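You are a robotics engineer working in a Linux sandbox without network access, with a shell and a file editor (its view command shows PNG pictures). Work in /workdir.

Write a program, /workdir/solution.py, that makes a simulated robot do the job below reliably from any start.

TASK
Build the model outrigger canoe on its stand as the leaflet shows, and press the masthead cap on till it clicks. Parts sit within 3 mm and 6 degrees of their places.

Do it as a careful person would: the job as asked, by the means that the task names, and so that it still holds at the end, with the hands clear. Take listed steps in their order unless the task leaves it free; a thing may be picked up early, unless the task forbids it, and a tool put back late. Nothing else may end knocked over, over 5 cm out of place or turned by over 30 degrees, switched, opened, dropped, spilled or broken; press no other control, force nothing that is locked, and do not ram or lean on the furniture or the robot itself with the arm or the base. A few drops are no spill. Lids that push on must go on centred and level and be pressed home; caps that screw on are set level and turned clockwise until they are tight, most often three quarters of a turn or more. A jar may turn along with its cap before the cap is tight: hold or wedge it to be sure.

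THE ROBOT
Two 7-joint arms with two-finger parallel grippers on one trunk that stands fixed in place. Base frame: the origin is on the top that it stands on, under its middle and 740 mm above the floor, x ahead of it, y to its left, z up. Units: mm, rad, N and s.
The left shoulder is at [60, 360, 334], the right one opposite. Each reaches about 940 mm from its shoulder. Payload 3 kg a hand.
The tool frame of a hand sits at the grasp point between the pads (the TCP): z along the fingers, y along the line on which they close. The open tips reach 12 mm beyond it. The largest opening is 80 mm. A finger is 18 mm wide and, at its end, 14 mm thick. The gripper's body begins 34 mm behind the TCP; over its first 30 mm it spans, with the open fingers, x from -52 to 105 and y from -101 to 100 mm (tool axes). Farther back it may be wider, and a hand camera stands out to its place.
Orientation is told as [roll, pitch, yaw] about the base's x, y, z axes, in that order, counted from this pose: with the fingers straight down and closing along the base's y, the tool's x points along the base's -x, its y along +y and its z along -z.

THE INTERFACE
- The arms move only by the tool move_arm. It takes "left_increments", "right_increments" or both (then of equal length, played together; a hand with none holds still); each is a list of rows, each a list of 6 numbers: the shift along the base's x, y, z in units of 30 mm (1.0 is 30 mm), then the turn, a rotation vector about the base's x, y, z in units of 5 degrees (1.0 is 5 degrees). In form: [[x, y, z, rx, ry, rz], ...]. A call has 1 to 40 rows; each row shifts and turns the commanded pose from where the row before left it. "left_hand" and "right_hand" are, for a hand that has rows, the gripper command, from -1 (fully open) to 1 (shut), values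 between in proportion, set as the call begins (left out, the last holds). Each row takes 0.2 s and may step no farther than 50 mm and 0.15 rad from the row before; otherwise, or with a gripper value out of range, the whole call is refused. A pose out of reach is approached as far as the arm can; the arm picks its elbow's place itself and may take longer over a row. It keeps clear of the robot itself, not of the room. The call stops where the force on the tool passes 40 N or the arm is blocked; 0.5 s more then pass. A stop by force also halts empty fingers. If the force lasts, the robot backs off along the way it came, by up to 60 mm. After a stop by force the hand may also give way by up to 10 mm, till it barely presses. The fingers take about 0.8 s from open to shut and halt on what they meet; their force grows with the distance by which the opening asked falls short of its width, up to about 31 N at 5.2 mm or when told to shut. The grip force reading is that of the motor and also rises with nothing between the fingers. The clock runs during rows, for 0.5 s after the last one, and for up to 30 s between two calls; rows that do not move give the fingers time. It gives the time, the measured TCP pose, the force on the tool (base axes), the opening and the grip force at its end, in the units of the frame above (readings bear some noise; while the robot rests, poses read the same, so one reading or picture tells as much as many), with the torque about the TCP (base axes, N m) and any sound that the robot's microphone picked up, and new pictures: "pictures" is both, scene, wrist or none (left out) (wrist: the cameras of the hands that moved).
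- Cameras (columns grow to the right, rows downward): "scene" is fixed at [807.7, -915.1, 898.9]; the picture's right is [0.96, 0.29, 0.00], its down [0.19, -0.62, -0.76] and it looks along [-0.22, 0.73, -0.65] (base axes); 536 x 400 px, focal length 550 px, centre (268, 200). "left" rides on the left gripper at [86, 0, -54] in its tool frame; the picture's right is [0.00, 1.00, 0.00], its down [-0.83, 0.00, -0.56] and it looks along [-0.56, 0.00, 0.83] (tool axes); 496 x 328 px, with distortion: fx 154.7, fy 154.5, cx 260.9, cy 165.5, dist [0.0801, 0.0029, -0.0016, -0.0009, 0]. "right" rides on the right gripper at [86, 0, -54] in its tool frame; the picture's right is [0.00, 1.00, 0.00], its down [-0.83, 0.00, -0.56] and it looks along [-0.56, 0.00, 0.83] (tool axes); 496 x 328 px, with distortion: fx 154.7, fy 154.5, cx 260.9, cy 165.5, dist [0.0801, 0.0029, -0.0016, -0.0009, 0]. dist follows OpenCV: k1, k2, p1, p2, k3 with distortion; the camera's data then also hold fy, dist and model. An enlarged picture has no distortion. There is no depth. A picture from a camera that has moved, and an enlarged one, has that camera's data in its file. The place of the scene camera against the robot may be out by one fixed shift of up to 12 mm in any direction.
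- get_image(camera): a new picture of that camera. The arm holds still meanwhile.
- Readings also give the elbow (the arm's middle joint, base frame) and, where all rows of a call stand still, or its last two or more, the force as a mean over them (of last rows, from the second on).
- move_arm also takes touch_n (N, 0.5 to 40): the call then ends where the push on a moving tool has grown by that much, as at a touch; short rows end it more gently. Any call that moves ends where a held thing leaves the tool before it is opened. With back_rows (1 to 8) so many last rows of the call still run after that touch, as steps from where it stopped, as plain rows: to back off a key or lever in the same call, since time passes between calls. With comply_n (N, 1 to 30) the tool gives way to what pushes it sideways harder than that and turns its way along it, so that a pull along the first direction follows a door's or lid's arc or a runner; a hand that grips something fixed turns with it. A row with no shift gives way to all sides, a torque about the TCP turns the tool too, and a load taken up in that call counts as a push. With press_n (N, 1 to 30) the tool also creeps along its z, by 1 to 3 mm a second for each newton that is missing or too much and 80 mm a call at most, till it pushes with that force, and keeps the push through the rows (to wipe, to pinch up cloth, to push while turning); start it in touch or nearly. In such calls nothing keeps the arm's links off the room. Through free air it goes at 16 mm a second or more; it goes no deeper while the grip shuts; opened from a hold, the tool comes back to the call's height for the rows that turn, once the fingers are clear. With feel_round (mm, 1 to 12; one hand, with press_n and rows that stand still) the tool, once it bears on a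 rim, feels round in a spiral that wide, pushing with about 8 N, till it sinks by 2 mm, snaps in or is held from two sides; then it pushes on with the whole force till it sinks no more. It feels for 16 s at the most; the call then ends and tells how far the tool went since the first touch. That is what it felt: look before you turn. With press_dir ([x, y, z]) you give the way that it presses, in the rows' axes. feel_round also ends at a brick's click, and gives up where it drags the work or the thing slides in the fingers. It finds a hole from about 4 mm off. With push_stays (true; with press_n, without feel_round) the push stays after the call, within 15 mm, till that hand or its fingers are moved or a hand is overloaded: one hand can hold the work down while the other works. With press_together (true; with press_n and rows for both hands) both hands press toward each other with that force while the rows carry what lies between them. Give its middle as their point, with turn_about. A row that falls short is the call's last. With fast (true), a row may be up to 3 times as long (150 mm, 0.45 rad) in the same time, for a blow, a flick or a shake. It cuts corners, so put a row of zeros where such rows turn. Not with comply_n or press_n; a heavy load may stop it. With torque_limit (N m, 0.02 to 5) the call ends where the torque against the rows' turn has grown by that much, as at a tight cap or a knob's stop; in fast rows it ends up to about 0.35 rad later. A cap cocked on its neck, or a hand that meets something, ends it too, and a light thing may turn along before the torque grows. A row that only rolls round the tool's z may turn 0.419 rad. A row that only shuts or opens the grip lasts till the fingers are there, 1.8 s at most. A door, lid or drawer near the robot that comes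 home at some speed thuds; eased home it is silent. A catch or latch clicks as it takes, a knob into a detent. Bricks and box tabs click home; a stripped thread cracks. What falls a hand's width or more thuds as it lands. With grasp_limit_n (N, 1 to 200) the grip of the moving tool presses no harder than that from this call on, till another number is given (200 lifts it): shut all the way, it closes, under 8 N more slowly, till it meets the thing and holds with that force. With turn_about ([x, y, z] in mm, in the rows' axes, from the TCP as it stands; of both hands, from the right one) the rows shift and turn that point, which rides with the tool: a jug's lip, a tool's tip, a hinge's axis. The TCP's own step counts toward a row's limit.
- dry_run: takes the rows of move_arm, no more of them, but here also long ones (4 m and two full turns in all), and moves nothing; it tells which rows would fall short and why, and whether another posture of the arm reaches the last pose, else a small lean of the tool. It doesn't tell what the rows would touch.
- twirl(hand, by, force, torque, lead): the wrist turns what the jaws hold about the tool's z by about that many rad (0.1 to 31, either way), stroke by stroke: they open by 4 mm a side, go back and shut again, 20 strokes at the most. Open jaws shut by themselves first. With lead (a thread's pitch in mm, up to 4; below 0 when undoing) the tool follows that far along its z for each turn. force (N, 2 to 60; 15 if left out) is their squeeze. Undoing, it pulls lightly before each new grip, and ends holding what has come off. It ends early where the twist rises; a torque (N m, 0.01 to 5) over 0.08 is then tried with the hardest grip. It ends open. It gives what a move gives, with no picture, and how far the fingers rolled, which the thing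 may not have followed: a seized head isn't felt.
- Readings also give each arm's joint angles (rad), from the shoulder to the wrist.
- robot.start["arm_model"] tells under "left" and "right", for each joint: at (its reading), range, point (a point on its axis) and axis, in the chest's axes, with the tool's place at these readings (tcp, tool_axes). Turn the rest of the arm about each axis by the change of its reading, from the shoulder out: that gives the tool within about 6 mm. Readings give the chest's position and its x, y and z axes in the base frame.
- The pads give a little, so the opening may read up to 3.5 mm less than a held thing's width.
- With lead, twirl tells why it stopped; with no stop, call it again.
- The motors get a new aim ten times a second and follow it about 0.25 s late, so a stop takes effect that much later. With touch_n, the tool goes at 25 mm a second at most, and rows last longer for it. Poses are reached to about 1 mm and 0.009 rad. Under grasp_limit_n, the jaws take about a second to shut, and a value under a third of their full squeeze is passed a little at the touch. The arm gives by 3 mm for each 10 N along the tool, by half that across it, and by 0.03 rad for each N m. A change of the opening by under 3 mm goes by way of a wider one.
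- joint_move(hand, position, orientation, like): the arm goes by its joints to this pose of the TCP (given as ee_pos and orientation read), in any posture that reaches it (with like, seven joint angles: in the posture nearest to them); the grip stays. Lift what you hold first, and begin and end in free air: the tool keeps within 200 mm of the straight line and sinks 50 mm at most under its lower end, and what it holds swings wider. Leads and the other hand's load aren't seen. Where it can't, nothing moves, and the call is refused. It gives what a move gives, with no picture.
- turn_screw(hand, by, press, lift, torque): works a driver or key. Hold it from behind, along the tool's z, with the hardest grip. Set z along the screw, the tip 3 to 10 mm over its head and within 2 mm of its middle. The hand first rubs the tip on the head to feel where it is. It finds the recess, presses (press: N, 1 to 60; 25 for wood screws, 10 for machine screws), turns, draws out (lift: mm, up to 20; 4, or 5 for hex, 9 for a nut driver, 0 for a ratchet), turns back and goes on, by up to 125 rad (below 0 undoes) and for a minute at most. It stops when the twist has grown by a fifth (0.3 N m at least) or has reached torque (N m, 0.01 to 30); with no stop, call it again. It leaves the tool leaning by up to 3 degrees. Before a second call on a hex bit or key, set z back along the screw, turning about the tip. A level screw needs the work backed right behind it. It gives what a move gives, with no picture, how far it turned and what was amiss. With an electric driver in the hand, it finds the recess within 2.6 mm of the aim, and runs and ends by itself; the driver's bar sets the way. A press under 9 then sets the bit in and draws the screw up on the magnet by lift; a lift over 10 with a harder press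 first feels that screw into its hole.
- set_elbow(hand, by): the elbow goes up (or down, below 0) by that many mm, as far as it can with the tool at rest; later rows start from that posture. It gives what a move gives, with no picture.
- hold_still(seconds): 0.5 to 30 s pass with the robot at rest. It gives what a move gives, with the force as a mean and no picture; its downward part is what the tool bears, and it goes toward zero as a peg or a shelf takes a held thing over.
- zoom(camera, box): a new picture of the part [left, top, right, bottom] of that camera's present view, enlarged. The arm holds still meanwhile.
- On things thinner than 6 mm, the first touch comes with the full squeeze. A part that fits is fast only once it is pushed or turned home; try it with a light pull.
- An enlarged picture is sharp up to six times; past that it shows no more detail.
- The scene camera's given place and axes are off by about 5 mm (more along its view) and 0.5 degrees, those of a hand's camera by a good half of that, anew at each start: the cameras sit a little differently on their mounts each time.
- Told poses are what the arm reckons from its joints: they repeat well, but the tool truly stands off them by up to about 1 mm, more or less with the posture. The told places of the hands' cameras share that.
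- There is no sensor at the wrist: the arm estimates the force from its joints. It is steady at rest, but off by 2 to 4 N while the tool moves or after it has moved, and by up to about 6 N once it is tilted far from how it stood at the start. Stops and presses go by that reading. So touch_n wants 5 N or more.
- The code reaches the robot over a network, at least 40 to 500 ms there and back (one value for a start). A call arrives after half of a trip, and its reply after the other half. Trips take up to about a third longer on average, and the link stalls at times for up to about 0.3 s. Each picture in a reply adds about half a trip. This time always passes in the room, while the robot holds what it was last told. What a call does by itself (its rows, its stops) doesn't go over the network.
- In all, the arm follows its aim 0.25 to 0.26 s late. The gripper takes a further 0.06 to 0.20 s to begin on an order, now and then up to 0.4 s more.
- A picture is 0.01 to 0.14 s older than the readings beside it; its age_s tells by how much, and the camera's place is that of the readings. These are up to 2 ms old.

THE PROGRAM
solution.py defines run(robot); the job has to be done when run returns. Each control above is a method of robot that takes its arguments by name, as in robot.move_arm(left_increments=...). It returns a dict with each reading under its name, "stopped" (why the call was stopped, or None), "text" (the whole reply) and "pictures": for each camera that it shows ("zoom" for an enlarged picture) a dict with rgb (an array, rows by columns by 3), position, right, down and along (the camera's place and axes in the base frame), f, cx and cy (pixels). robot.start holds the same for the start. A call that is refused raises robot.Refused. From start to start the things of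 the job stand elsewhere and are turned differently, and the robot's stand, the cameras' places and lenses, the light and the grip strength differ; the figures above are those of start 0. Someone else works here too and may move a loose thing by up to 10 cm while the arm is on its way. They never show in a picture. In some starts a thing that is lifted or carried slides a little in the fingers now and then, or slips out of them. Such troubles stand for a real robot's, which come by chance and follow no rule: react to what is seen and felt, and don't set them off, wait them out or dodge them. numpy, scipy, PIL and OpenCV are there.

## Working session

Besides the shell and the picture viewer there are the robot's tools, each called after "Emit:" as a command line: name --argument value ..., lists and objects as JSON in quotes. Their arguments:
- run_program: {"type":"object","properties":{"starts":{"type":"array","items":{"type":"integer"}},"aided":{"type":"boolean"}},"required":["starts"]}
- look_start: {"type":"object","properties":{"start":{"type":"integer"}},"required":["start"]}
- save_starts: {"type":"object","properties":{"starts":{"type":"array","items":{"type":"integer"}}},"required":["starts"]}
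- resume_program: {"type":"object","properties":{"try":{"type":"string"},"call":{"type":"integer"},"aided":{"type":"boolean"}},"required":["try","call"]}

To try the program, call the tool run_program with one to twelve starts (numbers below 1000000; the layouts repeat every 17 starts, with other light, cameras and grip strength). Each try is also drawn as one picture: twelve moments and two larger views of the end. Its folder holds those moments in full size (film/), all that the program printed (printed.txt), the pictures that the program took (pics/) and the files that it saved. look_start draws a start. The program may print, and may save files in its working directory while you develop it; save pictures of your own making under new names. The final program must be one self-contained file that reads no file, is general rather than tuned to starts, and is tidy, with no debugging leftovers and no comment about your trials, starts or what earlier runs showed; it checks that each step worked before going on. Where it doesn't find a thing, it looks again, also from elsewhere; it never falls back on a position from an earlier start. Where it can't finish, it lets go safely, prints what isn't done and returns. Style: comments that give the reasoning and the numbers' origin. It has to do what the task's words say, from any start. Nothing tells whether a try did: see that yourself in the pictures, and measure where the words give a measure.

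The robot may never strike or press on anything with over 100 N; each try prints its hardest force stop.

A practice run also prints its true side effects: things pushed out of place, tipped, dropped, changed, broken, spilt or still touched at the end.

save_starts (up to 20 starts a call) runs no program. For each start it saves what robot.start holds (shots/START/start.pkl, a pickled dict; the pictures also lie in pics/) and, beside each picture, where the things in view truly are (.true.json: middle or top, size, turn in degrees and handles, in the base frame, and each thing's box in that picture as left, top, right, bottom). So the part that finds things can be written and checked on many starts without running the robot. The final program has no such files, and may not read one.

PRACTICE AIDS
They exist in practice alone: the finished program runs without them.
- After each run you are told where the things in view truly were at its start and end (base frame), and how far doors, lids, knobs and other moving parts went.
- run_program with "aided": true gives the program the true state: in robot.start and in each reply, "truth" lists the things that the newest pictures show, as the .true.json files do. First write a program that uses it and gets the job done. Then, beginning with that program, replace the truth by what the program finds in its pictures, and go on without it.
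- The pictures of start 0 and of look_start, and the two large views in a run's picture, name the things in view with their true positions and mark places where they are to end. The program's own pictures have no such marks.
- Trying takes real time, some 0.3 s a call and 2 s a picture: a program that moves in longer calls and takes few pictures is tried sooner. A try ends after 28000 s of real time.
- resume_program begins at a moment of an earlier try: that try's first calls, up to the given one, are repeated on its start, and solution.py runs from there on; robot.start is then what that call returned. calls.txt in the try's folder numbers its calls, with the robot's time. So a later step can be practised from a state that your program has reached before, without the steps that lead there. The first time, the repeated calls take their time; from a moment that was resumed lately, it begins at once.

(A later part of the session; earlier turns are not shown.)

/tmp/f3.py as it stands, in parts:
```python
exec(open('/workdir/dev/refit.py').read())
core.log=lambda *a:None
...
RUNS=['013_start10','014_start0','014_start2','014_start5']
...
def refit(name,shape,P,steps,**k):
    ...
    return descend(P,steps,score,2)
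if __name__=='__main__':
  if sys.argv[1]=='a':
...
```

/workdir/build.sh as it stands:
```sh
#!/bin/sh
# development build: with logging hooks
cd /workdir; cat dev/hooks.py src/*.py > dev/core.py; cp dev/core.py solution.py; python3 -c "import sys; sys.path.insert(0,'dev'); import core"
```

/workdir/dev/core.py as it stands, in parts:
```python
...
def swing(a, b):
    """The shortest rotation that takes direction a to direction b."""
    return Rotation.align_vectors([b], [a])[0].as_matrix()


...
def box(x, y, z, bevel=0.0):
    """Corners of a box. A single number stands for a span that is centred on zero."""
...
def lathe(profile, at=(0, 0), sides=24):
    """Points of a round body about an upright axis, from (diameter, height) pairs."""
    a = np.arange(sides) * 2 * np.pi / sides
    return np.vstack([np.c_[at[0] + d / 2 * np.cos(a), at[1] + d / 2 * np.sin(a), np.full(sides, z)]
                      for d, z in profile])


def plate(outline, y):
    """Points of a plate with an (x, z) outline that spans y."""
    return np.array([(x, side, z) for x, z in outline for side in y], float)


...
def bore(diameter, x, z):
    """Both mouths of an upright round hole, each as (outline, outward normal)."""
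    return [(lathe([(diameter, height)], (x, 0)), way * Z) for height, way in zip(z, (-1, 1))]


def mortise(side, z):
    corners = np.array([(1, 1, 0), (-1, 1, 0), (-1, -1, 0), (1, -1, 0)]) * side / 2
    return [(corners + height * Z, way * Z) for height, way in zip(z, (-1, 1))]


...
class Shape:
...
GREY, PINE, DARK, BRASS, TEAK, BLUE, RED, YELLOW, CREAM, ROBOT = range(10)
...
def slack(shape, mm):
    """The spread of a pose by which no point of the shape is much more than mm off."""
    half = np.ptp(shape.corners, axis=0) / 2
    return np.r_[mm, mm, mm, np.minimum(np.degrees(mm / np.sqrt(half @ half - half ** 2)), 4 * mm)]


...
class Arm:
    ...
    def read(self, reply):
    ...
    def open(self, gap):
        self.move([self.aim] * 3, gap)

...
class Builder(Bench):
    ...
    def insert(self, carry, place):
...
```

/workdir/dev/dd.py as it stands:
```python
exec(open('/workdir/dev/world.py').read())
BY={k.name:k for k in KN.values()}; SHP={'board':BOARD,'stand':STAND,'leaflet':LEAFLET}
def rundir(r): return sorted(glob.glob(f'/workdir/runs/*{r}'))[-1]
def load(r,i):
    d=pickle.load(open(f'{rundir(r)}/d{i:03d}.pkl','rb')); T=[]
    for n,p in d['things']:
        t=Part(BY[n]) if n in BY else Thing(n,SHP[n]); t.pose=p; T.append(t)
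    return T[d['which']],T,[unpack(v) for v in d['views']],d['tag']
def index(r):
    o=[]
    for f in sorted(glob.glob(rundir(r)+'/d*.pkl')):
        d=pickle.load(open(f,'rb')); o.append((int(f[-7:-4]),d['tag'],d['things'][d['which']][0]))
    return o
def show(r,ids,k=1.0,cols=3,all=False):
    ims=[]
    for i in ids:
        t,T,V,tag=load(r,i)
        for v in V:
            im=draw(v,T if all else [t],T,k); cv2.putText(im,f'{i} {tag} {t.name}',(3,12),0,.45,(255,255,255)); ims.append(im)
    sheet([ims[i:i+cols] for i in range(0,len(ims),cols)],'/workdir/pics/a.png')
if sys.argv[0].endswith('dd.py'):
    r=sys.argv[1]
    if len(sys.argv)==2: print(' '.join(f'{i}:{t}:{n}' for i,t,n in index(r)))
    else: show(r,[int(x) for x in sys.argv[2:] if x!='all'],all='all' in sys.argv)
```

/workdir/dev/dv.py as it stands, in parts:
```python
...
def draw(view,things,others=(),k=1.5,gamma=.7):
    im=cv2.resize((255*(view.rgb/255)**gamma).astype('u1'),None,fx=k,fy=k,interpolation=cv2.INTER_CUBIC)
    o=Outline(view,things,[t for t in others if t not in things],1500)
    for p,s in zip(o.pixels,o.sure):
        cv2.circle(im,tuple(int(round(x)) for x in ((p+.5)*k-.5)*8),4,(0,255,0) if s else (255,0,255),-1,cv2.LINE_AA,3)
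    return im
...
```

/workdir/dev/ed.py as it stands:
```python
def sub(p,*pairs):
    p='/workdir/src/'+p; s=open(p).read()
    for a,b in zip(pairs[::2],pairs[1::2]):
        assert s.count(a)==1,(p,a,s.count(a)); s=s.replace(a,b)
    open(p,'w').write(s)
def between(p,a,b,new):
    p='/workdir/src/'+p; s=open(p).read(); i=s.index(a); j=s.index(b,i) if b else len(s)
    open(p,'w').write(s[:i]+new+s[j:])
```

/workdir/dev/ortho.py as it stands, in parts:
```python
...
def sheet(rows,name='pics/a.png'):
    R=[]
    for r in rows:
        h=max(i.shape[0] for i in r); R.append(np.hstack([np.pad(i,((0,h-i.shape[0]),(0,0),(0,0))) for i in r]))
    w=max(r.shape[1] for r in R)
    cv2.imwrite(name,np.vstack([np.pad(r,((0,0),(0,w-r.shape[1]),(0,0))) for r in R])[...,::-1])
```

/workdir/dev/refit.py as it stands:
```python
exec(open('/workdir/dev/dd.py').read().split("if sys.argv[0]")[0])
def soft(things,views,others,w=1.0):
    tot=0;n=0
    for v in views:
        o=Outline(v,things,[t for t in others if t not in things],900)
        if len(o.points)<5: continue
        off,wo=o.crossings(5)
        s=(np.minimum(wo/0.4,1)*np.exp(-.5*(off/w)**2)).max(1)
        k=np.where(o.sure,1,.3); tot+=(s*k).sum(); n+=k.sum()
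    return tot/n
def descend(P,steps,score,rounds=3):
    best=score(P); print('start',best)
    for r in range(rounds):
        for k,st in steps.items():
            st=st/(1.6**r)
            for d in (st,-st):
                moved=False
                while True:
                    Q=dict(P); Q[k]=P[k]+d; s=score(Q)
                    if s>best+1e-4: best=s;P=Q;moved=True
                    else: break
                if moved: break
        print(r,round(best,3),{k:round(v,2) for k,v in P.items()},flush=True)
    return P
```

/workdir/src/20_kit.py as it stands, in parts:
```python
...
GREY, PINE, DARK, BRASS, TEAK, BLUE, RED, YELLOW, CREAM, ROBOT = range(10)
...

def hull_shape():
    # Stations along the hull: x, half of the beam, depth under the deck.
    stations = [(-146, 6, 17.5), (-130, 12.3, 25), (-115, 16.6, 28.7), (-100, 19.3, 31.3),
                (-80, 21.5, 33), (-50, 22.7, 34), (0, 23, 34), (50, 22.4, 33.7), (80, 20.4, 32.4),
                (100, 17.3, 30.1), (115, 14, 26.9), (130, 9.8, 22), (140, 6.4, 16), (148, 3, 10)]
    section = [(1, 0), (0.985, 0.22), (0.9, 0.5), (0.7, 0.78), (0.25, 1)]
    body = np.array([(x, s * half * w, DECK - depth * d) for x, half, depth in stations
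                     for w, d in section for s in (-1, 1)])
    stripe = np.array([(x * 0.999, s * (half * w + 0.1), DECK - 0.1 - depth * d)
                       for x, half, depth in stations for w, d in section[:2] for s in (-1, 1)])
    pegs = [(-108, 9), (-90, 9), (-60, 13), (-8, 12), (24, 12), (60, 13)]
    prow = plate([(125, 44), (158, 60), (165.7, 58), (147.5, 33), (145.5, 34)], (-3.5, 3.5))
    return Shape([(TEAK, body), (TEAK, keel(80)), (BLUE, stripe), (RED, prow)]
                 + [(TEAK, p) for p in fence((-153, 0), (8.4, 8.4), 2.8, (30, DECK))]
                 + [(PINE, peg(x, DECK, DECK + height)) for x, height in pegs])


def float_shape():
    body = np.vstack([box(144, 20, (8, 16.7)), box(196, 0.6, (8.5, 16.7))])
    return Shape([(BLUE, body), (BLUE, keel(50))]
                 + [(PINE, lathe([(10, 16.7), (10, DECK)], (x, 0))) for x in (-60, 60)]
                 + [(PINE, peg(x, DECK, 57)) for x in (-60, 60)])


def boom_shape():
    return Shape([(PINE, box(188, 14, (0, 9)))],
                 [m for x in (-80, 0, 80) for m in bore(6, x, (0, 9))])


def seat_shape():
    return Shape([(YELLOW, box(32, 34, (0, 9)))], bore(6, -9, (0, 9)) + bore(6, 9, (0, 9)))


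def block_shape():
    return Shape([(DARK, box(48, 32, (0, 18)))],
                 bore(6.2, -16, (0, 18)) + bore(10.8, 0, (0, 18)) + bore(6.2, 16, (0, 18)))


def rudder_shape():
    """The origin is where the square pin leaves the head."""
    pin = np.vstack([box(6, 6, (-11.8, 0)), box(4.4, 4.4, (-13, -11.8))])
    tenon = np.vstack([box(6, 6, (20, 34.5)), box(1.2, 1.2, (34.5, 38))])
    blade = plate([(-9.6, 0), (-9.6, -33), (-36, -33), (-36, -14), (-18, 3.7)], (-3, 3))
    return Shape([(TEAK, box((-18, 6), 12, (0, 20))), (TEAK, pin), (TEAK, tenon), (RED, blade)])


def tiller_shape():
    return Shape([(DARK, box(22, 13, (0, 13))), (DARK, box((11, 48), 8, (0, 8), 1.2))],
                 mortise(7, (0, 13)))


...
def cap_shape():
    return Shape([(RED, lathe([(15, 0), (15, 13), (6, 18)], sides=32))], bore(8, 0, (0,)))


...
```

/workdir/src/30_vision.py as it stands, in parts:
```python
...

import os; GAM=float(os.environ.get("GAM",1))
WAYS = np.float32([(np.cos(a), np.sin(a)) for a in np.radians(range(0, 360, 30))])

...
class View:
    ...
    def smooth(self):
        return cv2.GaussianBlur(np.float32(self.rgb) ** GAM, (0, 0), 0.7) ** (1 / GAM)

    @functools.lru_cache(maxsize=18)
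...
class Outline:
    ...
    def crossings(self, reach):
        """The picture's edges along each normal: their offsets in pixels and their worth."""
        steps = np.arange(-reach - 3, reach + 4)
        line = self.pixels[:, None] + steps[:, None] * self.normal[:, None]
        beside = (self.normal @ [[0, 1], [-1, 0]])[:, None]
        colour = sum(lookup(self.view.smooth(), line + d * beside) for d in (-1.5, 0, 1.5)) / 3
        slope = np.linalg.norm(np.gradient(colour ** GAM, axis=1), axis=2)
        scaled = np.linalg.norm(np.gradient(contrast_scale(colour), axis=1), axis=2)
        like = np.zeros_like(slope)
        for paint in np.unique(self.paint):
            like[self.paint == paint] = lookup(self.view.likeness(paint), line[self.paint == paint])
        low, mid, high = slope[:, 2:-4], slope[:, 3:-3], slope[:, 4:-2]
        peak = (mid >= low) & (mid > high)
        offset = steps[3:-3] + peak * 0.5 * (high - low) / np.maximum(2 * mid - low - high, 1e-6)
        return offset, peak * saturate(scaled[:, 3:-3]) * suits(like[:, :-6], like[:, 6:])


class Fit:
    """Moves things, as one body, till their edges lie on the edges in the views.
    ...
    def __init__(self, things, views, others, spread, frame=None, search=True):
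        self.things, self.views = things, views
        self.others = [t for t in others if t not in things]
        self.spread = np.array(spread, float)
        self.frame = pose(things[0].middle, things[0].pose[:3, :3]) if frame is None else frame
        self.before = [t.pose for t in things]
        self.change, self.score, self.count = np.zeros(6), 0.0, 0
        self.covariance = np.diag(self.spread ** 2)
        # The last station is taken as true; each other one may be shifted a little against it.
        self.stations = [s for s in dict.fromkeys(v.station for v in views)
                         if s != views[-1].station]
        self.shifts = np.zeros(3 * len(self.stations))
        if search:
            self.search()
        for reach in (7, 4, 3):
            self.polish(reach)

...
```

```bash
cd /workdir && python3 - <<'EOF'
import sys; sys.path.insert(0,'/workdir/dev')
from ed import *
sub('30_vision.py','''        return cv2.GaussianBlur(np.float32(self.rgb) ** GAM, (0, 0), 0.7) ** (1 / GAM)
''','''        """Squares of pixel values go with the light; blurring those leaves edges where they are."""
        return np.sqrt(cv2.GaussianBlur(np.float32(self.rgb) ** 2, (0, 0), 0.7))
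''','colour ** GAM','colour ** 2','import os; GAM=float(os.environ.get("GAM",1))\n','')
sub('20_kit.py','bore(6, x, (0, 9))','bore(6.1, x, (0, 9))','bore(6, -9, (0, 9)) + bore(6, 9, (0, 9))','bore(6.2, -9, (0, 9)) + bore(6.2, 9, (0, 9))',
'bore(6.2, -16, (0, 18)) + bore(10.8, 0, (0, 18)) + bore(6.2, 16, (0, 18)))','bore(6.1, -16, (0, 18)) + bore(10.6, 0, (0, 18)) + bore(6.1, 16, (0, 18)), 0.8)',
'(TEAK, tenon), (RED, blade)])','(TEAK, tenon), (RED, blade)],\n                 rounding=0.8)',
'(0, 8), 1.2))],\n                 mortise(7, (0, 13)))','(0, 8), 1.5))],\n                 mortise(6.6, (0, 13)), 0.55)','bore(8, 0, (0,)))','bore(8, 0, (0,)), 0.6)')
EOF
./build.sh; cat > /tmp/f4.py <<'EOF'
exec(open('/tmp/f3.py').read().split("if __name__")[0])
import inspect
src=open('/workdir/src/20_kit.py').read(); src=src[src.index('def hull_shape'):src.index('def float_shape')]
ST=eval(src[src.index('stations = ')+11:src.index('section =')].strip())
def shape(P):
    s=src[:src.index('stations = ')]+'stations = '+repr([(x,P[f'w{x}'],P.get(f'd{x}',d)) for x,w,d in ST])+'\n    '+src[src.index('section ='):]
    s=s.replace('(0.985, 0.22)',f'(0.985,{P["s"]})').replace('(8.4, 8.4), 2.8',f'({P["i"]},{P["i"]}),{P["o"]-P["i"]/2}')
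    g=dict(globals()); exec(s,g); return g['hull_shape']()
RUNS[:]=RUNS[2:] if sys.argv[1]=='a' else RUNS[:2]
P={f'w{x}':w for x,w,d in ST}; steps={k:.35 for k in P}; P.update(s=.22,i=8.4,o=7); steps.update(s=.02,i=.5,o=.25)
refit('hull',shape,P,steps,tags=('mate','ready','placed','inspect'))
EOF
export OPENBLAS_NUM_THREADS=1; time (python3 /tmp/f4.py a > /tmp/a.txt 2>&1 & python3 /tmp/f4.py b > /tmp/b.txt 2>&1; wait); grep -v "^0 " /tmp/a.txt /tmp/b.txt -h; python3 dev/dd.py 014_start2 | tr ' ' '\n' | grep mate | tr '\n' ' '
```

```text
== hull 17
start 0.8083616074473171
1 0.864 {'w-146': 6, 'w-130': 12.3, 'w-115': 15.9, 'w-100': 18.6, 'w-80': 21.15, 'w-50': 22.48, 'w0': 23.22, 'w50': 21.96, 'w80': 20.4, 'w100': 16.51, 'w115': 13.3, 'w130': 9.23, 'w140': 6.75, 'w148': 3.35, 's': 0.26, 'i': 8.4, 'o': 7}
== hull 17
start 0.7733950121815971
1 0.842 {'w-146': 6.13, 'w-130': 12.3, 'w-115': 16.25, 'w-100': 18.6, 'w-80': 21.15, 'w-50': 22.35, 'w0': 23.22, 'w50': 22.05, 'w80': 20.4, 'w100': 17.17, 'w115': 14, 'w130': 9.8, 'w140': 6.4, 'w148': 3, 's': 0.24, 'i': 8.4, 'o': 7}
5:mate:stand 13:mate:stand 21:mate:stand 29:mate:hull 37:mate:hull 49:mate:hull 60:mate:hull 68:mate:hull 76:mate:rudder 84:mate:mast 92:mate:mast 100:mate:mast 
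real	1m31.038s
user	2m6.181s
sys	0m25.782s
```

```bash
cd /workdir && python3 - <<'EOF'
import sys; sys.path.insert(0,'/workdir/dev')
from ed import *
between('20_kit.py','    stations = [','    body = np.array([(x, s * half','''    stations = [(-146, 6.1, 17.5), (-130, 12.3, 25), (-115, 16.1, 28.7), (-100, 18.6, 31.3),
                (-80, 21.1, 33), (-50, 22.5, 34), (0, 23.1, 34), (50, 22.1, 33.7), (80, 20.3, 32.4),
                (100, 16.9, 30.1), (115, 13.7, 26.9), (130, 9.6, 22), (140, 6.5, 16), (148, 3.2, 10)]
    section = [(1, 0), (0.985, 0.25), (0.9, 0.5), (0.7, 0.78), (0.25, 1)]
''')
EOF
./build.sh; cat > /tmp/s.py <<'EOF'
exec(open('/workdir/dev/refit.py').read())
ims=[]
for r,i in [a.split(':') for a in sys.argv[1:]]:
    t,T,V,tag=load(r,int(i)); f=Fit([t],V,T,slack(t.shape,.7)); print(r,i,f.score,f.change)
    ims+=[draw(v,[t],T,1.0) for v in V]
sheet([ims[i:i+3] for i in range(0,len(ims),3)],'/workdir/pics/a.png')
EOF
python3 /tmp/s.py 014_start2:68 014_start2:76
```

```text
014_start2 68 0.9130145311355591 [-0.14 -0.11  0.16  0.03  0.03 -0.04]
014_start2 76 0.9129330515861511 [-0.62  0.03  0.02  0.22 -0.63  0.36]
```

View /workdir/pics/a.png

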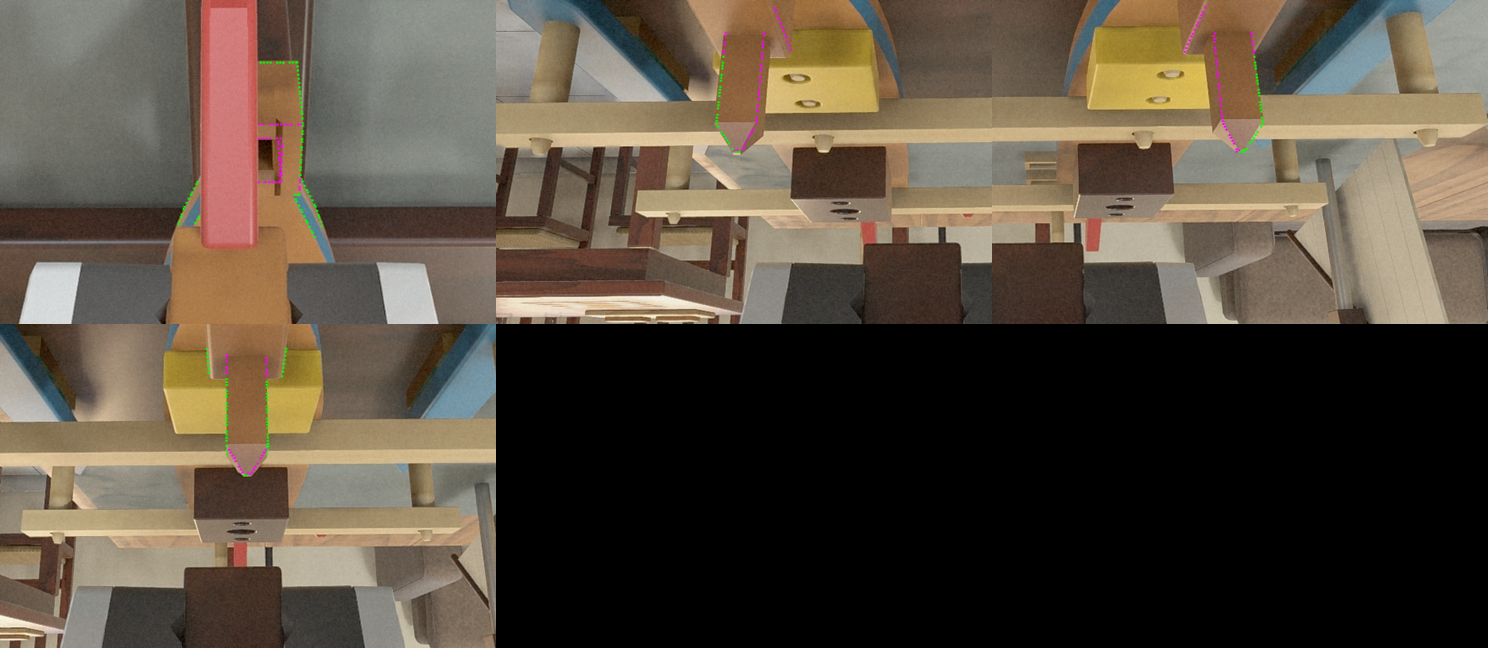

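```bash
cd /workdir && cat > /tmp/f5.py <<'EOF'
exec(open('/tmp/f3.py').read().split("if __name__")[0])
def sail(P):
    tack,peak=np.array([P['tx'],P['y'],P['tz']]),np.array([P['px'],P['y'],P['pz']])
    yard=lathe([(P['d'],0),(P['d'],np.linalg.norm(peak-tack))],sides=16)@swing(Z,peak-tack).T
    cloth=plate([(P['ax'],P['az']),(P['bx'],P['bz']),(P['cx'],P['cz'])],(P['cy']-.6,P['cy']+.6))
    return Shape([(DARK,box(P['L'],(-P['S'],P['Po']),(0,P['H']))),(DARK,yard+tack),(CREAM,cloth)],bore(P['b'],0,(0,P['H'])),P['r'])
def mast(P):
    return Shape([(PINE,lathe([(7.5,0),(P['d0'],1.5),(P['d0'],37),(P['d1'],P['h'])])),(PINE,lathe([(P['p'],P['h']),(P['p'],P['k']),(P['t'],162)]))],(),P['r'])
if sys.argv[1]=='a':
    P=dict(tx=103,tz=-72,px=-108,pz=92,y=11,d=6,ax=94,az=-67,bx=-100,bz=83,cx=-97,cz=-87,cy=11,L=17.5,S=8.5,Po=8.5,H=16,b=6.6,r=.4)
    refit('sail',sail,P,dict(L=.3,S=.3,Po=.3,H=.3,b=.2,r=.3,y=.4,cy=.4,d=.3,tz=.6,pz=.6,az=.6,bx=.6,cx=.6,cz=.6),tags=('inspect','ready','hand'))
else:
    RUNS[:]=RUNS[1:]
    refit('mast',mast,dict(d0=10,d1=9,h=135,p=5.6,k=160,t=3.4,r=.4),dict(d0=.2,d1=.2,h=.5,p=.2,k=.4,t=.4),tags=('inspect','ready','mate','placed'))
EOF
export OPENBLAS_NUM_THREADS=1; time (python3 /tmp/f5.py a > /tmp/a.txt 2>&1 & python3 /tmp/f5.py b > /tmp/b.txt 2>&1; wait); grep -v "^0 " /tmp/a.txt /tmp/b.txt -h; sed -n '/===== sail/,/===== cap/p' runs/014_start5/log.txt | grep -E "eased|model|in hand|down|#" | cut -c1-110 | tr '\n' ';'; python3 /tmp/s.py 014_start2:92 014_start2:93 014_start2:94 014_start2:100
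```

```text
== sail 12
start 0.8914108241374152
1 0.92 {'tx': 103, 'tz': -72, 'px': -108, 'pz': 92, 'y': 11, 'd': 6, 'ax': 94, 'az': -67, 'bx': -100, 'bz': 83, 'cx': -96.62, 'cz': -86.62, 'cy': 11, 'L': 17.61, 'S': 8.5, 'Po': 8.5, 'H': 15.81, 'b': 6.6, 'r': 1.19}
== mast 16
start 0.822374222859716
1 0.874 {'d0': 10.07, 'd1': 9.4, 'h': 135, 'p': 5.72, 'k': 159.5, 't': 3.55, 'r': 0.4}
   # 85 inspect;   # 86 ready;  eased (0.53 0.24 0.23) (-0.02 -0.34 0.11) (-1.12 0.25 -1.15);in hand 1 0.95 359 (-0.29 -0.12 0.14 -0.35 -0.94 -0.48) (0.29 0.21 0.49) 21.80;   # 87 hand;in hand 1 0.89 332 (-0.03 -0.03 0.03 0.01 0.16 0.03) (0.30 0.25 0.48) 21.80;   # 88 hand;model 0.90 345 (0.41 -0.21 0.17 0.02 -0.07 0.09);   # 89 mate;in hand 1 0.87 318 (-0.04 0.01 0.01 0.03 -0.04 0.00) (0.32 0.25 0.46) 21.80;   # 90 hand;  eased (0.38 0.73 -0.19) (0.07 0.10 0.08) (-1.14 0.22 -0.84);down (0.99 0.32 26.4) (-2.10 -0.40 2.20);in hand 1 0.87 326 (-0.03 -0.01 0.01 0.01 -0.12 0.00) (0.32 0.25 0.49) 21.80;   # 91 hand;model 0.89 338 (-0.15 -0.31 0.17 0.03 -0.04 -0.06);   # 92 mate;in hand 1 0.86 326 (-0.01 0.00 0.03 0.04 0.06 0.01) (0.32 0.25 0.50) 21.80;   # 93 hand;  eased (-0.05 -0.04 0.16) (-0.34 0.09 0.25) (0.56 -0.61 0.56);down (0.54 -0.15 -0.84) (-2.20 1.10 5.10);in hand 1 0.90 289 (-0.00 0.02 -0.03 0.03 0.05 0.01) (0.35 0.30 0.61) 21.80;   # 94 hand;   # 95 placed;014_start2 92 0.9722014665603638 [-0.02 -0.09  0.39 -0.09  0.18  0.21]
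014_start2 93 0.7990432977676392 [ 0.37 -0.05  0.15  0.09 -0.08  0.03]
014_start2 94 0.8494316935539246 [ 0.32 -0.05  0.08  0.1  -0.04  0.04]
014_start2 100 0.9364116787910461 [-0.05 -0.03  0.26 -0.03 -0.04 -0.01]
real	0m15.977s
user	0m23.708s
sys	0m0.615s
```

View /workdir/pics/a.png

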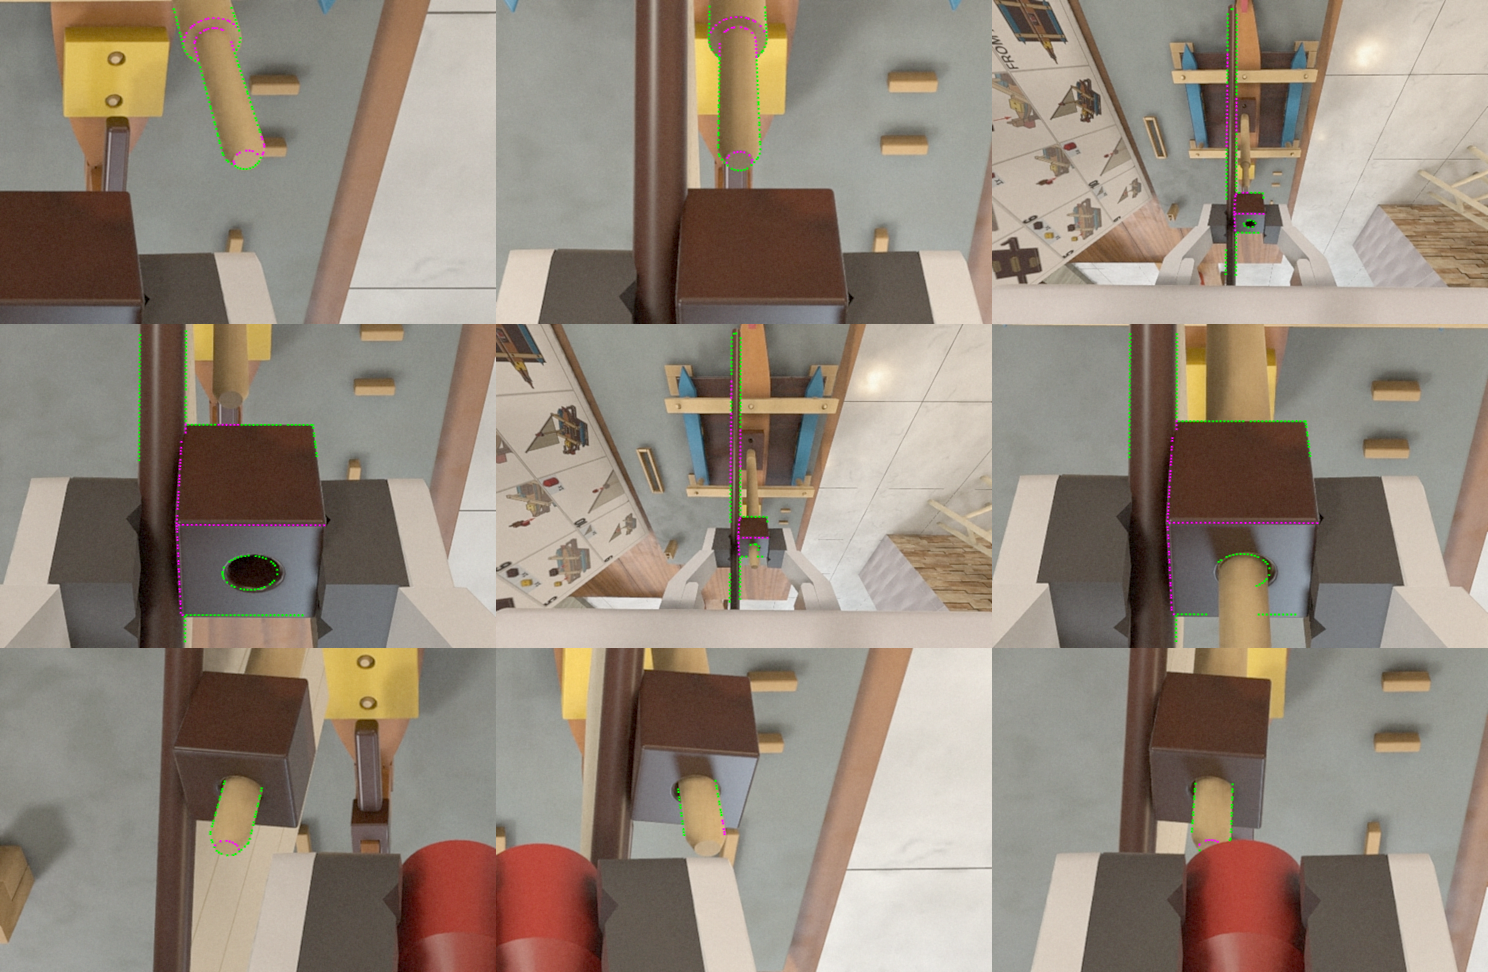

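```bash
cd /workdir && ls && wc -l src/*.py && cat build.sh && cat dev/hooks.py && cat src/10_geometry.py src/20_kit.py
```

```text
build.sh
dev
pics
runs
shots
solution.py
src
start0
tab.py
   225 src/10_geometry.py
   140 src/20_kit.py
   129 src/22_parts.py
    40 src/25_colour.py
   291 src/30_vision.py
   169 src/35_search.py
    74 src/40_room.py
   117 src/45_chain.py
   129 src/50_arm.py
   119 src/55_plan.py
   225 src/60_bench.py
   129 src/65_carry.py
   216 src/70_build.py
  2003 total
#!/bin/sh
# development build: with logging hooks
cd /workdir; cat dev/hooks.py src/*.py > dev/core.py; cp dev/core.py solution.py; python3 -c "import sys; sys.path.insert(0,'dev'); import core"
# development only: logging
import pickle, time, numpy as np
np.set_printoptions(suppress=True, precision=2, linewidth=200)
_LOG=[None]
def _f(a):
    if isinstance(a,(float,np.floating)): return f'{a:.2f}'
    if isinstance(a,(list,tuple)): return '['+' '.join(_f(x) for x in a)+']'
    if isinstance(a,np.ndarray) and a.ndim==1: return '('+' '.join(f'{x:.1f}' if abs(x)>=10 else f'{x:.2f}' for x in a)+')'
    return str(a)
def log(*a):
    if _LOG[0] is None: _LOG[0]=open('log.txt','w')
    print(*[_f(x) for x in a],file=_LOG[0],flush=True)
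def pack(v): return dict(rgb=v.rgb.astype('u1'),pose=v.pose,f=v.f,cx=v.centre[0]+.5,cy=v.centre[1]+.5,grey=v.grey,hands=[(2*(h.shape.solids[3].points[:,1].min()+.8),h.pose) for h in v.hands[:1]],load=[(h.name,h.pose) for h in v.hands[1:]],station=id(v.station))
_N=[0]
def dump(tag,thing,views,bench):
    _N[0]+=1; T=bench.others(); log('   #',_N[0],tag)
    pickle.dump(dict(tag=tag,which=T.index(thing) if thing in T else -1,things=[(t.name,t.pose) for t in T],views=[pack(v) for v in views]),open(f'd{_N[0]:03d}.pkl','wb'))
def log_reply(reply):
    if reply.get('heard') or reply['stopped']: log('   !',reply['clock'],(reply['stopped'] or '')[:110],reply.get('heard'))
import functools
import itertools

import cv2
import numpy as np
from scipy.optimize import least_squares
from scipy.spatial import ConvexHull
from scipy.spatial.transform import Rotation

# ----------------------------------------------------------------------------------------------
# Poses: 4 x 4 matrices in the base frame, lengths in mm, angles in degrees.
# ----------------------------------------------------------------------------------------------

X, Y, Z = np.eye(3)


def unit(v):
    v = np.asarray(v, float)
    return v / np.maximum(np.linalg.norm(v, axis=-1, keepdims=True), 1e-12)


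def turn(vector):
    """The rotation matrix of a rotation vector in degrees."""
    return Rotation.from_rotvec(vector, degrees=True).as_matrix()


def turn_of(matrix):
    return Rotation.from_matrix(matrix).as_rotvec(degrees=True)


def pose(position=(0, 0, 0), rotation=np.eye(3)):
    result = np.eye(4)
    result[:3, :3], result[:3, 3] = rotation, position
    return result


def upright(position, yaw=0.0):
    return pose(position, turn(yaw * Z))


def inverse(p):
    return pose(-p[:3, 3] @ p[:3, :3], p[:3, :3].T)


def apply(p, points):
    """Points as moved by a pose, or by each of a stack of poses."""
    offset = p[:3, 3] if p.ndim == 2 else p[:, None, :3, 3]
    return np.asarray(points, float) @ np.swapaxes(p[..., :3, :3], -1, -2) + offset


def shifted(p, by):
    return pose(p[:3, 3] + by, p[:3, :3])


def nudge(frame, six):
    """The motion that shifts by six[:3] along the axes of frame and turns by six[3:] about them."""
    return frame @ pose(six[:3], turn(six[3:])) @ inverse(frame)


def difference(a, b):
    """Where b stands as seen from a: three shifts and a rotation vector."""
    d = inverse(a) @ b
    return np.r_[d[:3, 3], turn_of(d[:3, :3])]


def swing(a, b):
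    """The shortest rotation that takes direction a to direction b."""
    return Rotation.align_vectors([b], [a])[0].as_matrix()


def angle(a, b):
    return np.degrees(np.arccos(np.clip(unit(a) @ unit(b), -1, 1)))


# ----------------------------------------------------------------------------------------------
# Shapes: unions of painted convex solids. They serve for seeing and for keeping clear alike.
# ----------------------------------------------------------------------------------------------

def box(x, y, z, bevel=0.0):
    """Corners of a box. A single number stands for a span that is centred on zero."""
    spans = [(-s / 2, s / 2) if np.isscalar(s) else sorted(s) for s in (x, y, z)]
    corners = np.array(list(itertools.product(*spans)), float)
    if not bevel:
        return corners
    inward = -bevel * np.sign(corners - corners.mean(0))
    return np.vstack([corners + inward * (1 - axis) for axis in np.eye(3)])


def lathe(profile, at=(0, 0), sides=24):
    """Points of a round body about an upright axis, from (diameter, height) pairs."""
    a = np.arange(sides) * 2 * np.pi / sides
    return np.vstack([np.c_[at[0] + d / 2 * np.cos(a), at[1] + d / 2 * np.sin(a), np.full(sides, z)]
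                      for d, z in profile])


def plate(outline, y):
    """Points of a plate with an (x, z) outline that spans y."""
    return np.array([(x, side, z) for x, z in outline for side in y], float)


def fence(at, inner, wall, z):
    """The four bars round a rectangular slot."""
    (x, y), (a, b) = at, np.divide(inner, 2)
    return ([box((x - a - wall, x + a + wall), (y + s * b, y + s * (b + wall)), z) for s in (-1, 1)]
            + [box((x + s * a, x + s * (a + wall)), (y - b, y + b), z) for s in (-1, 1)])


def bore(diameter, x, z):
    """Both mouths of an upright round hole, each as (outline, outward normal)."""
    return [(lathe([(diameter, height)], (x, 0)), way * Z) for height, way in zip(z, (-1, 1))]


def mortise(side, z):
    corners = np.array([(1, 1, 0), (-1, 1, 0), (-1, -1, 0), (1, -1, 0)]) * side / 2
    return [(corners + height * Z, way * Z) for height, way in zip(z, (-1, 1))]


class Solid:
    def __init__(self, paint, points):
        hull = ConvexHull(points)
        _, first, face = np.unique(hull.equations.round(4) + 0.0, axis=0, return_index=True,
                                   return_inverse=True)
        self.paint, self.points, self.planes = paint, points, hull.equations[first]
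        self.triangles, self.normals = points[hull.simplices], hull.equations[:, :3]
        self.volume, self.centre = hull.volume, points[hull.vertices].mean(0)
        self.middle = (points.min(0) + points.max(0)) / 2
        self.radius = np.linalg.norm(points - self.middle, axis=1).max()
        self.edges = [(*points[np.delete(hull.simplices[i], k)], self.normals[i], self.normals[j])
                      for i, row in enumerate(hull.neighbors) for k, j in enumerate(row)
                      if i < j and face[i] != face[j]]

    def outside(self, points):
        """How far points lie outside the nearest face (below zero: inside)."""
        return (points @ self.planes[:, :3].T + self.planes[:, 3]).max(1)

    def cast(self, origin, rays):
        """Distance along each ray to the solid (inf: a miss), and the normal there."""
        height = self.planes[:, :3] @ origin + self.planes[:, 3]
        slope = rays @ self.planes[:, :3].T + 1e-12
        t = -height / slope
        entries = np.where(slope < 0, t, -np.inf)
        near, far = entries.max(1), np.where(slope > 0, t, np.inf).min(1)
        return np.where((near < far) & (near > 0), near, np.inf), self.planes[entries.argmax(1), :3]


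class Shape:
    def __init__(self, solids, mouths=(), rounding=0.4):
        self.solids = [Solid(paint, points) for paint, points in solids]
        self.rounding = rounding        # the radius to which the edges are sanded
        edges = [edge for s in self.solids for edge in s.edges]
        paints = [s.paint for s in self.solids for _ in s.edges]
        outer = len(edges)
        for outline, normal in mouths:
            for a, b in zip(outline, np.roll(outline, 1, 0)):
                edges.append((a, b, normal, unit(outline.mean(0) - (a + b) / 2)))
                paints.append(self.solids[0].paint)
        self.edges, self.edge_paint = np.array(edges), np.array(paints)
        self.is_mouth = np.arange(len(edges)) >= outer
        # Facets that meet at under 50 degrees are bevels or stand for a round surface.
        self.is_crease = (self.edges[:, 2] * self.edges[:, 3]).sum(1) < np.cos(np.radians(50))
        points = np.vstack([s.points for s in self.solids])
        self.corners = points[ConvexHull(points).vertices]
        self.middle = (points.min(0) + points.max(0)) / 2
        self.radius = np.linalg.norm(points - self.middle, axis=1).max()
        self.centre_of_mass = np.average([s.centre for s in self.solids], 0,
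                                         [s.volume for s in self.solids])

    @functools.lru_cache(maxsize=None)
    def skin(self, count):
        """About so many points strewn evenly over the surface, with their normals and paints."""
        random = np.random.default_rng(0)
        triangles = np.vstack([s.triangles for s in self.solids])
        normals = np.vstack([s.normals for s in self.solids])
        paints = np.array([s.paint for s in self.solids for _ in s.normals])
        areas = np.linalg.norm(np.cross(*(triangles[:, k] - triangles[:, 0] for k in (1, 2))), axis=1)
        pick = np.searchsorted(np.cumsum(areas) / areas.sum(), (np.arange(count) + 0.5) / count)
        points = (random.dirichlet((1, 1, 1), count)[..., None] * triangles[pick]).sum(1)
        bare = np.all([s.outside(points + 0.05 * normals[pick]) > 0 for s in self.solids], 0)
        return points[bare], normals[pick][bare], paints[pick][bare]

    def resting(self, rotation):
        """The pose in which, so turned, it lies on level ground with its middle over the origin."""
        return pose(-(rotation @ self.middle) * (1, 1, 0) - (self.corners @ rotation[2]).min() * Z, rotation)

    def touches(self, points, margin):
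        for solid in self.solids:
            low, high = solid.points.min(0) - margin, solid.points.max(0) + margin
            if (solid.outside(points[((points > low) & (points < high)).all(1)]) < margin).any():
                return True
        return False


class Thing:
    """A shape at a place. Its pose is None as long as it has not been found."""

    def __init__(self, name, shape, where=None):
        self.name, self.shape, self.pose = name, shape, where

    @property
    def middle(self):
        return apply(self.pose, self.shape.middle)

    @property
    def corners(self):
        return apply(self.pose, self.shape.corners)


def cast(things, origin, rays):
    """What rays meet first: distance, paint (-1: nothing), normal, and the index of the thing."""
    depth, normal = np.full(len(rays), np.inf), np.zeros((len(rays), 3))
    paint, which = np.full(len(rays), -1), np.full(len(rays), -1)
    for index, thing in enumerate(things):
        start, local = apply(inverse(thing.pose), origin), rays @ thing.pose[:3, :3]
        for solid in thing.shape.solids:
            to = solid.middle - start
            near = np.flatnonzero(to @ to - (local @ to) ** 2 < solid.radius ** 2)
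            if len(near):
                t, n = solid.cast(start, local[near])
                first = t < depth[near]
                hit = near[first]
                depth[hit], normal[hit] = t[first], n[first] @ thing.pose[:3, :3].T
                paint[hit], which[hit] = solid.paint, index
    return depth, paint, normal, which


# ----------------------------------------------------------------------------------------------
# The kit. All sizes were measured in enlarged pictures of the parts. A part's x runs along its
# length (toward the bow, where it has one) and its z points up as it sits in the model.
# ----------------------------------------------------------------------------------------------

GREY, PINE, DARK, BRASS, TEAK, BLUE, RED, YELLOW, CREAM, ROBOT = range(10)
BOARD_TOP = 12.0
DECK = 44.0         # over the bottom of the keel; the shoulders of the floats' posts are level with it


def keel(length):
    return np.vstack([box(length, 12, (1.2, 11)), box(length - 2.4, 9.6, (0, 1.2))])


def peg(x, foot, top):
    return lathe([(5.2, foot), (5.2, top - 2.5), (2.8, top)], (x, 0))


def board_shape():
    pine = fence((-120, -60), (12.8, 80.8), 4, (12, 20))                # hull's cradle
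    for y in (225, 280):                                                # floats' cradles
        pine += fence((65, y), (50.8, 12.8), 4, (12, 20))
    pine += fence((70, 332), (11, 11), 5, (12, 32))                     # mast's cup
    pine += [box((x - 3.5, x + 3.5), (-317, -238), (12, 19)) for x in (16, 124)]    # booms' rails
    pine += [box((120, 140), (y - 3, y + 3), (12, 19)) for y in (-185, -150)]       # tiller's rails
    pine += [box((-137, -123), (-267, -253), (12, 48))]                             # rudder's rest
    pine += [box((-130 + 3.5 * s, -130 + 7 * s), (-280, -267), (12, 48)) for s in (-1, 1)]
    for s, t in itertools.product((-1, 1), repeat=2):                   # corners round the stand
        pine += [box((55 + 75 * s, 55 + 109 * s), (85.6 * t, 97.6 * t), (12, 20)),
                 box((55 + 97 * s, 55 + 109 * s), (63.6 * t, 85.6 * t), (12, 20))]
    post = [lathe([(11, 12), (11, 112)], (-115, 245)),
            lathe([(5.4, 112), (5.4, 129), (3, 132)], (-115, 245))]
    return Shape([(GREY, box(340, 720, (0, BOARD_TOP)))] + [(GREY, p) for p in post]
                 + [(PINE, p) for p in pine])


def leaflet_shape():
    return Shape([(CREAM, plate([(0, 0), (-3, 0), (-137, 263), (-134, 265)], (-210, 210))),
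                  (CREAM, box((-193, -3), 360, (0, 2)))])


def stand_shape():
    """The origin is on top of the plate, in the middle of the hull's slot."""
    dark = [box(170, 193, (-12, 0), 1), box(320, 24, (-12, 0), 1)]
    dark += [box((146 * s, 156 * s), 10, (0, 30), 0.5) for s in (-1, 1)]
    brass = fence((0, 0), (80.8, 12.8), 4, (0, 8))
    for y in (-80, 80):
        brass += fence((0, y), (50.8, 12.8), 4, (0, 8))
    return Shape([(DARK, p) for p in dark] + [(BRASS, p) for p in brass])


def hull_shape():
    # Stations along the hull: x, half of the beam, depth under the deck.
    stations = [(-146, 6.1, 17.5), (-130, 12.3, 25), (-115, 16.1, 28.7), (-100, 18.6, 31.3),
                (-80, 21.1, 33), (-50, 22.5, 34), (0, 23.1, 34), (50, 22.1, 33.7), (80, 20.3, 32.4),
                (100, 16.9, 30.1), (115, 13.7, 26.9), (130, 9.6, 22), (140, 6.5, 16), (148, 3.2, 10)]
    section = [(1, 0), (0.985, 0.25), (0.9, 0.5), (0.7, 0.78), (0.25, 1)]
    body = np.array([(x, s * half * w, DECK - depth * d) for x, half, depth in stations
                     for w, d in section for s in (-1, 1)])
    stripe = np.array([(x * 0.999, s * (half * w + 0.1), DECK - 0.1 - depth * d)
                       for x, half, depth in stations for w, d in section[:2] for s in (-1, 1)])
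    pegs = [(-108, 9), (-90, 9), (-60, 13), (-8, 12), (24, 12), (60, 13)]
    prow = plate([(125, 44), (158, 60), (165.7, 58), (147.5, 33), (145.5, 34)], (-3.5, 3.5))
    return Shape([(TEAK, body), (TEAK, keel(80)), (BLUE, stripe), (RED, prow)]
                 + [(TEAK, p) for p in fence((-153, 0), (8.4, 8.4), 2.8, (30, DECK))]
                 + [(PINE, peg(x, DECK, DECK + height)) for x, height in pegs])


def float_shape():
    body = np.vstack([box(144, 20, (8, 16.7)), box(196, 0.6, (8.5, 16.7))])
    return Shape([(BLUE, body), (BLUE, keel(50))]
                 + [(PINE, lathe([(10, 16.7), (10, DECK)], (x, 0))) for x in (-60, 60)]
                 + [(PINE, peg(x, DECK, 57)) for x in (-60, 60)])


def boom_shape():
    return Shape([(PINE, box(188, 14, (0, 9)))],
                 [m for x in (-80, 0, 80) for m in bore(6.1, x, (0, 9))])


def seat_shape():
    return Shape([(YELLOW, box(32, 34, (0, 9)))], bore(6.2, -9, (0, 9)) + bore(6.2, 9, (0, 9)))


def block_shape():
    return Shape([(DARK, box(48, 32, (0, 18)))],
                 bore(6.1, -16, (0, 18)) + bore(10.6, 0, (0, 18)) + bore(6.1, 16, (0, 18)), 0.8)


def rudder_shape():
    """The origin is where the square pin leaves the head."""
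    pin = np.vstack([box(6, 6, (-11.8, 0)), box(4.4, 4.4, (-13, -11.8))])
    tenon = np.vstack([box(6, 6, (20, 34.5)), box(1.2, 1.2, (34.5, 38))])
    blade = plate([(-9.6, 0), (-9.6, -33), (-36, -33), (-36, -14), (-18, 3.7)], (-3, 3))
    return Shape([(TEAK, box((-18, 6), 12, (0, 20))), (TEAK, pin), (TEAK, tenon), (RED, blade)],
                 rounding=0.8)


def tiller_shape():
    return Shape([(DARK, box(22, 13, (0, 13))), (DARK, box((11, 48), 8, (0, 8), 1.5))],
                 mortise(6.6, (0, 13)), 0.55)


def mast_shape():
    return Shape([(PINE, lathe([(7.5, 0), (10, 1.5), (10, 37), (9, 135)])),
                  (PINE, lathe([(5.6, 135), (5.6, 160), (3.4, 162)]))])


def sail_shape():
    """The origin is at the lower mouth of the collar; yard and cloth hang on its port side."""
    tack, peak = np.array([103, 11, -72]), np.array([-108, 11, 92])
    yard = lathe([(6, 0), (6, np.linalg.norm(peak - tack))], sides=16) @ swing(Z, peak - tack).T
    cloth = plate([(94, -67), (-100, 83), (-97, -87)], (10.4, 11.6))
    return Shape([(DARK, box(17.5, 17, (0, 16))), (DARK, yard + tack), (CREAM, cloth)],
                 bore(6.6, 0, (0, 16)))


def cap_shape():
    return Shape([(RED, lathe([(15, 0), (15, 13), (6, 18)], sides=32))], bore(8, 0, (0,)), 0.6)


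def finger_boxes(gap):
    """Spans (x, y, z) of the fingers in the tool frame: tip, slanted middle (two steps), root."""
    return [((-wide, wide), sorted((s * (gap / 2 + inner), s * (gap / 2 + outer))), z)
            for s in (-1, 1)
            for wide, inner, outer, z in [(9, 0, 14.5, (-6, 12)), (10, 8.5, 21, (-14, -6)),
                                          (10.5, 11, 26.5, (-36, -14))]]


@functools.lru_cache(maxsize=None)
def fingers_shape(gap):
    """The fingers and the palm as they hide things from a camera, a little oversize."""
    spans = finger_boxes(gap) + [((-19, 19), (-102, 102), (-50, -34))]
    return Shape([(ROBOT, box(*[(low - 0.8, high + 0.8) for low, high in span])) for span in spans])


BOARD, STAND, LEAFLET = board_shape(), stand_shape(), leaflet_shape()
STAND_ON_BOARD = upright((55, 0, 24), 90)       # between the four corner pieces
```

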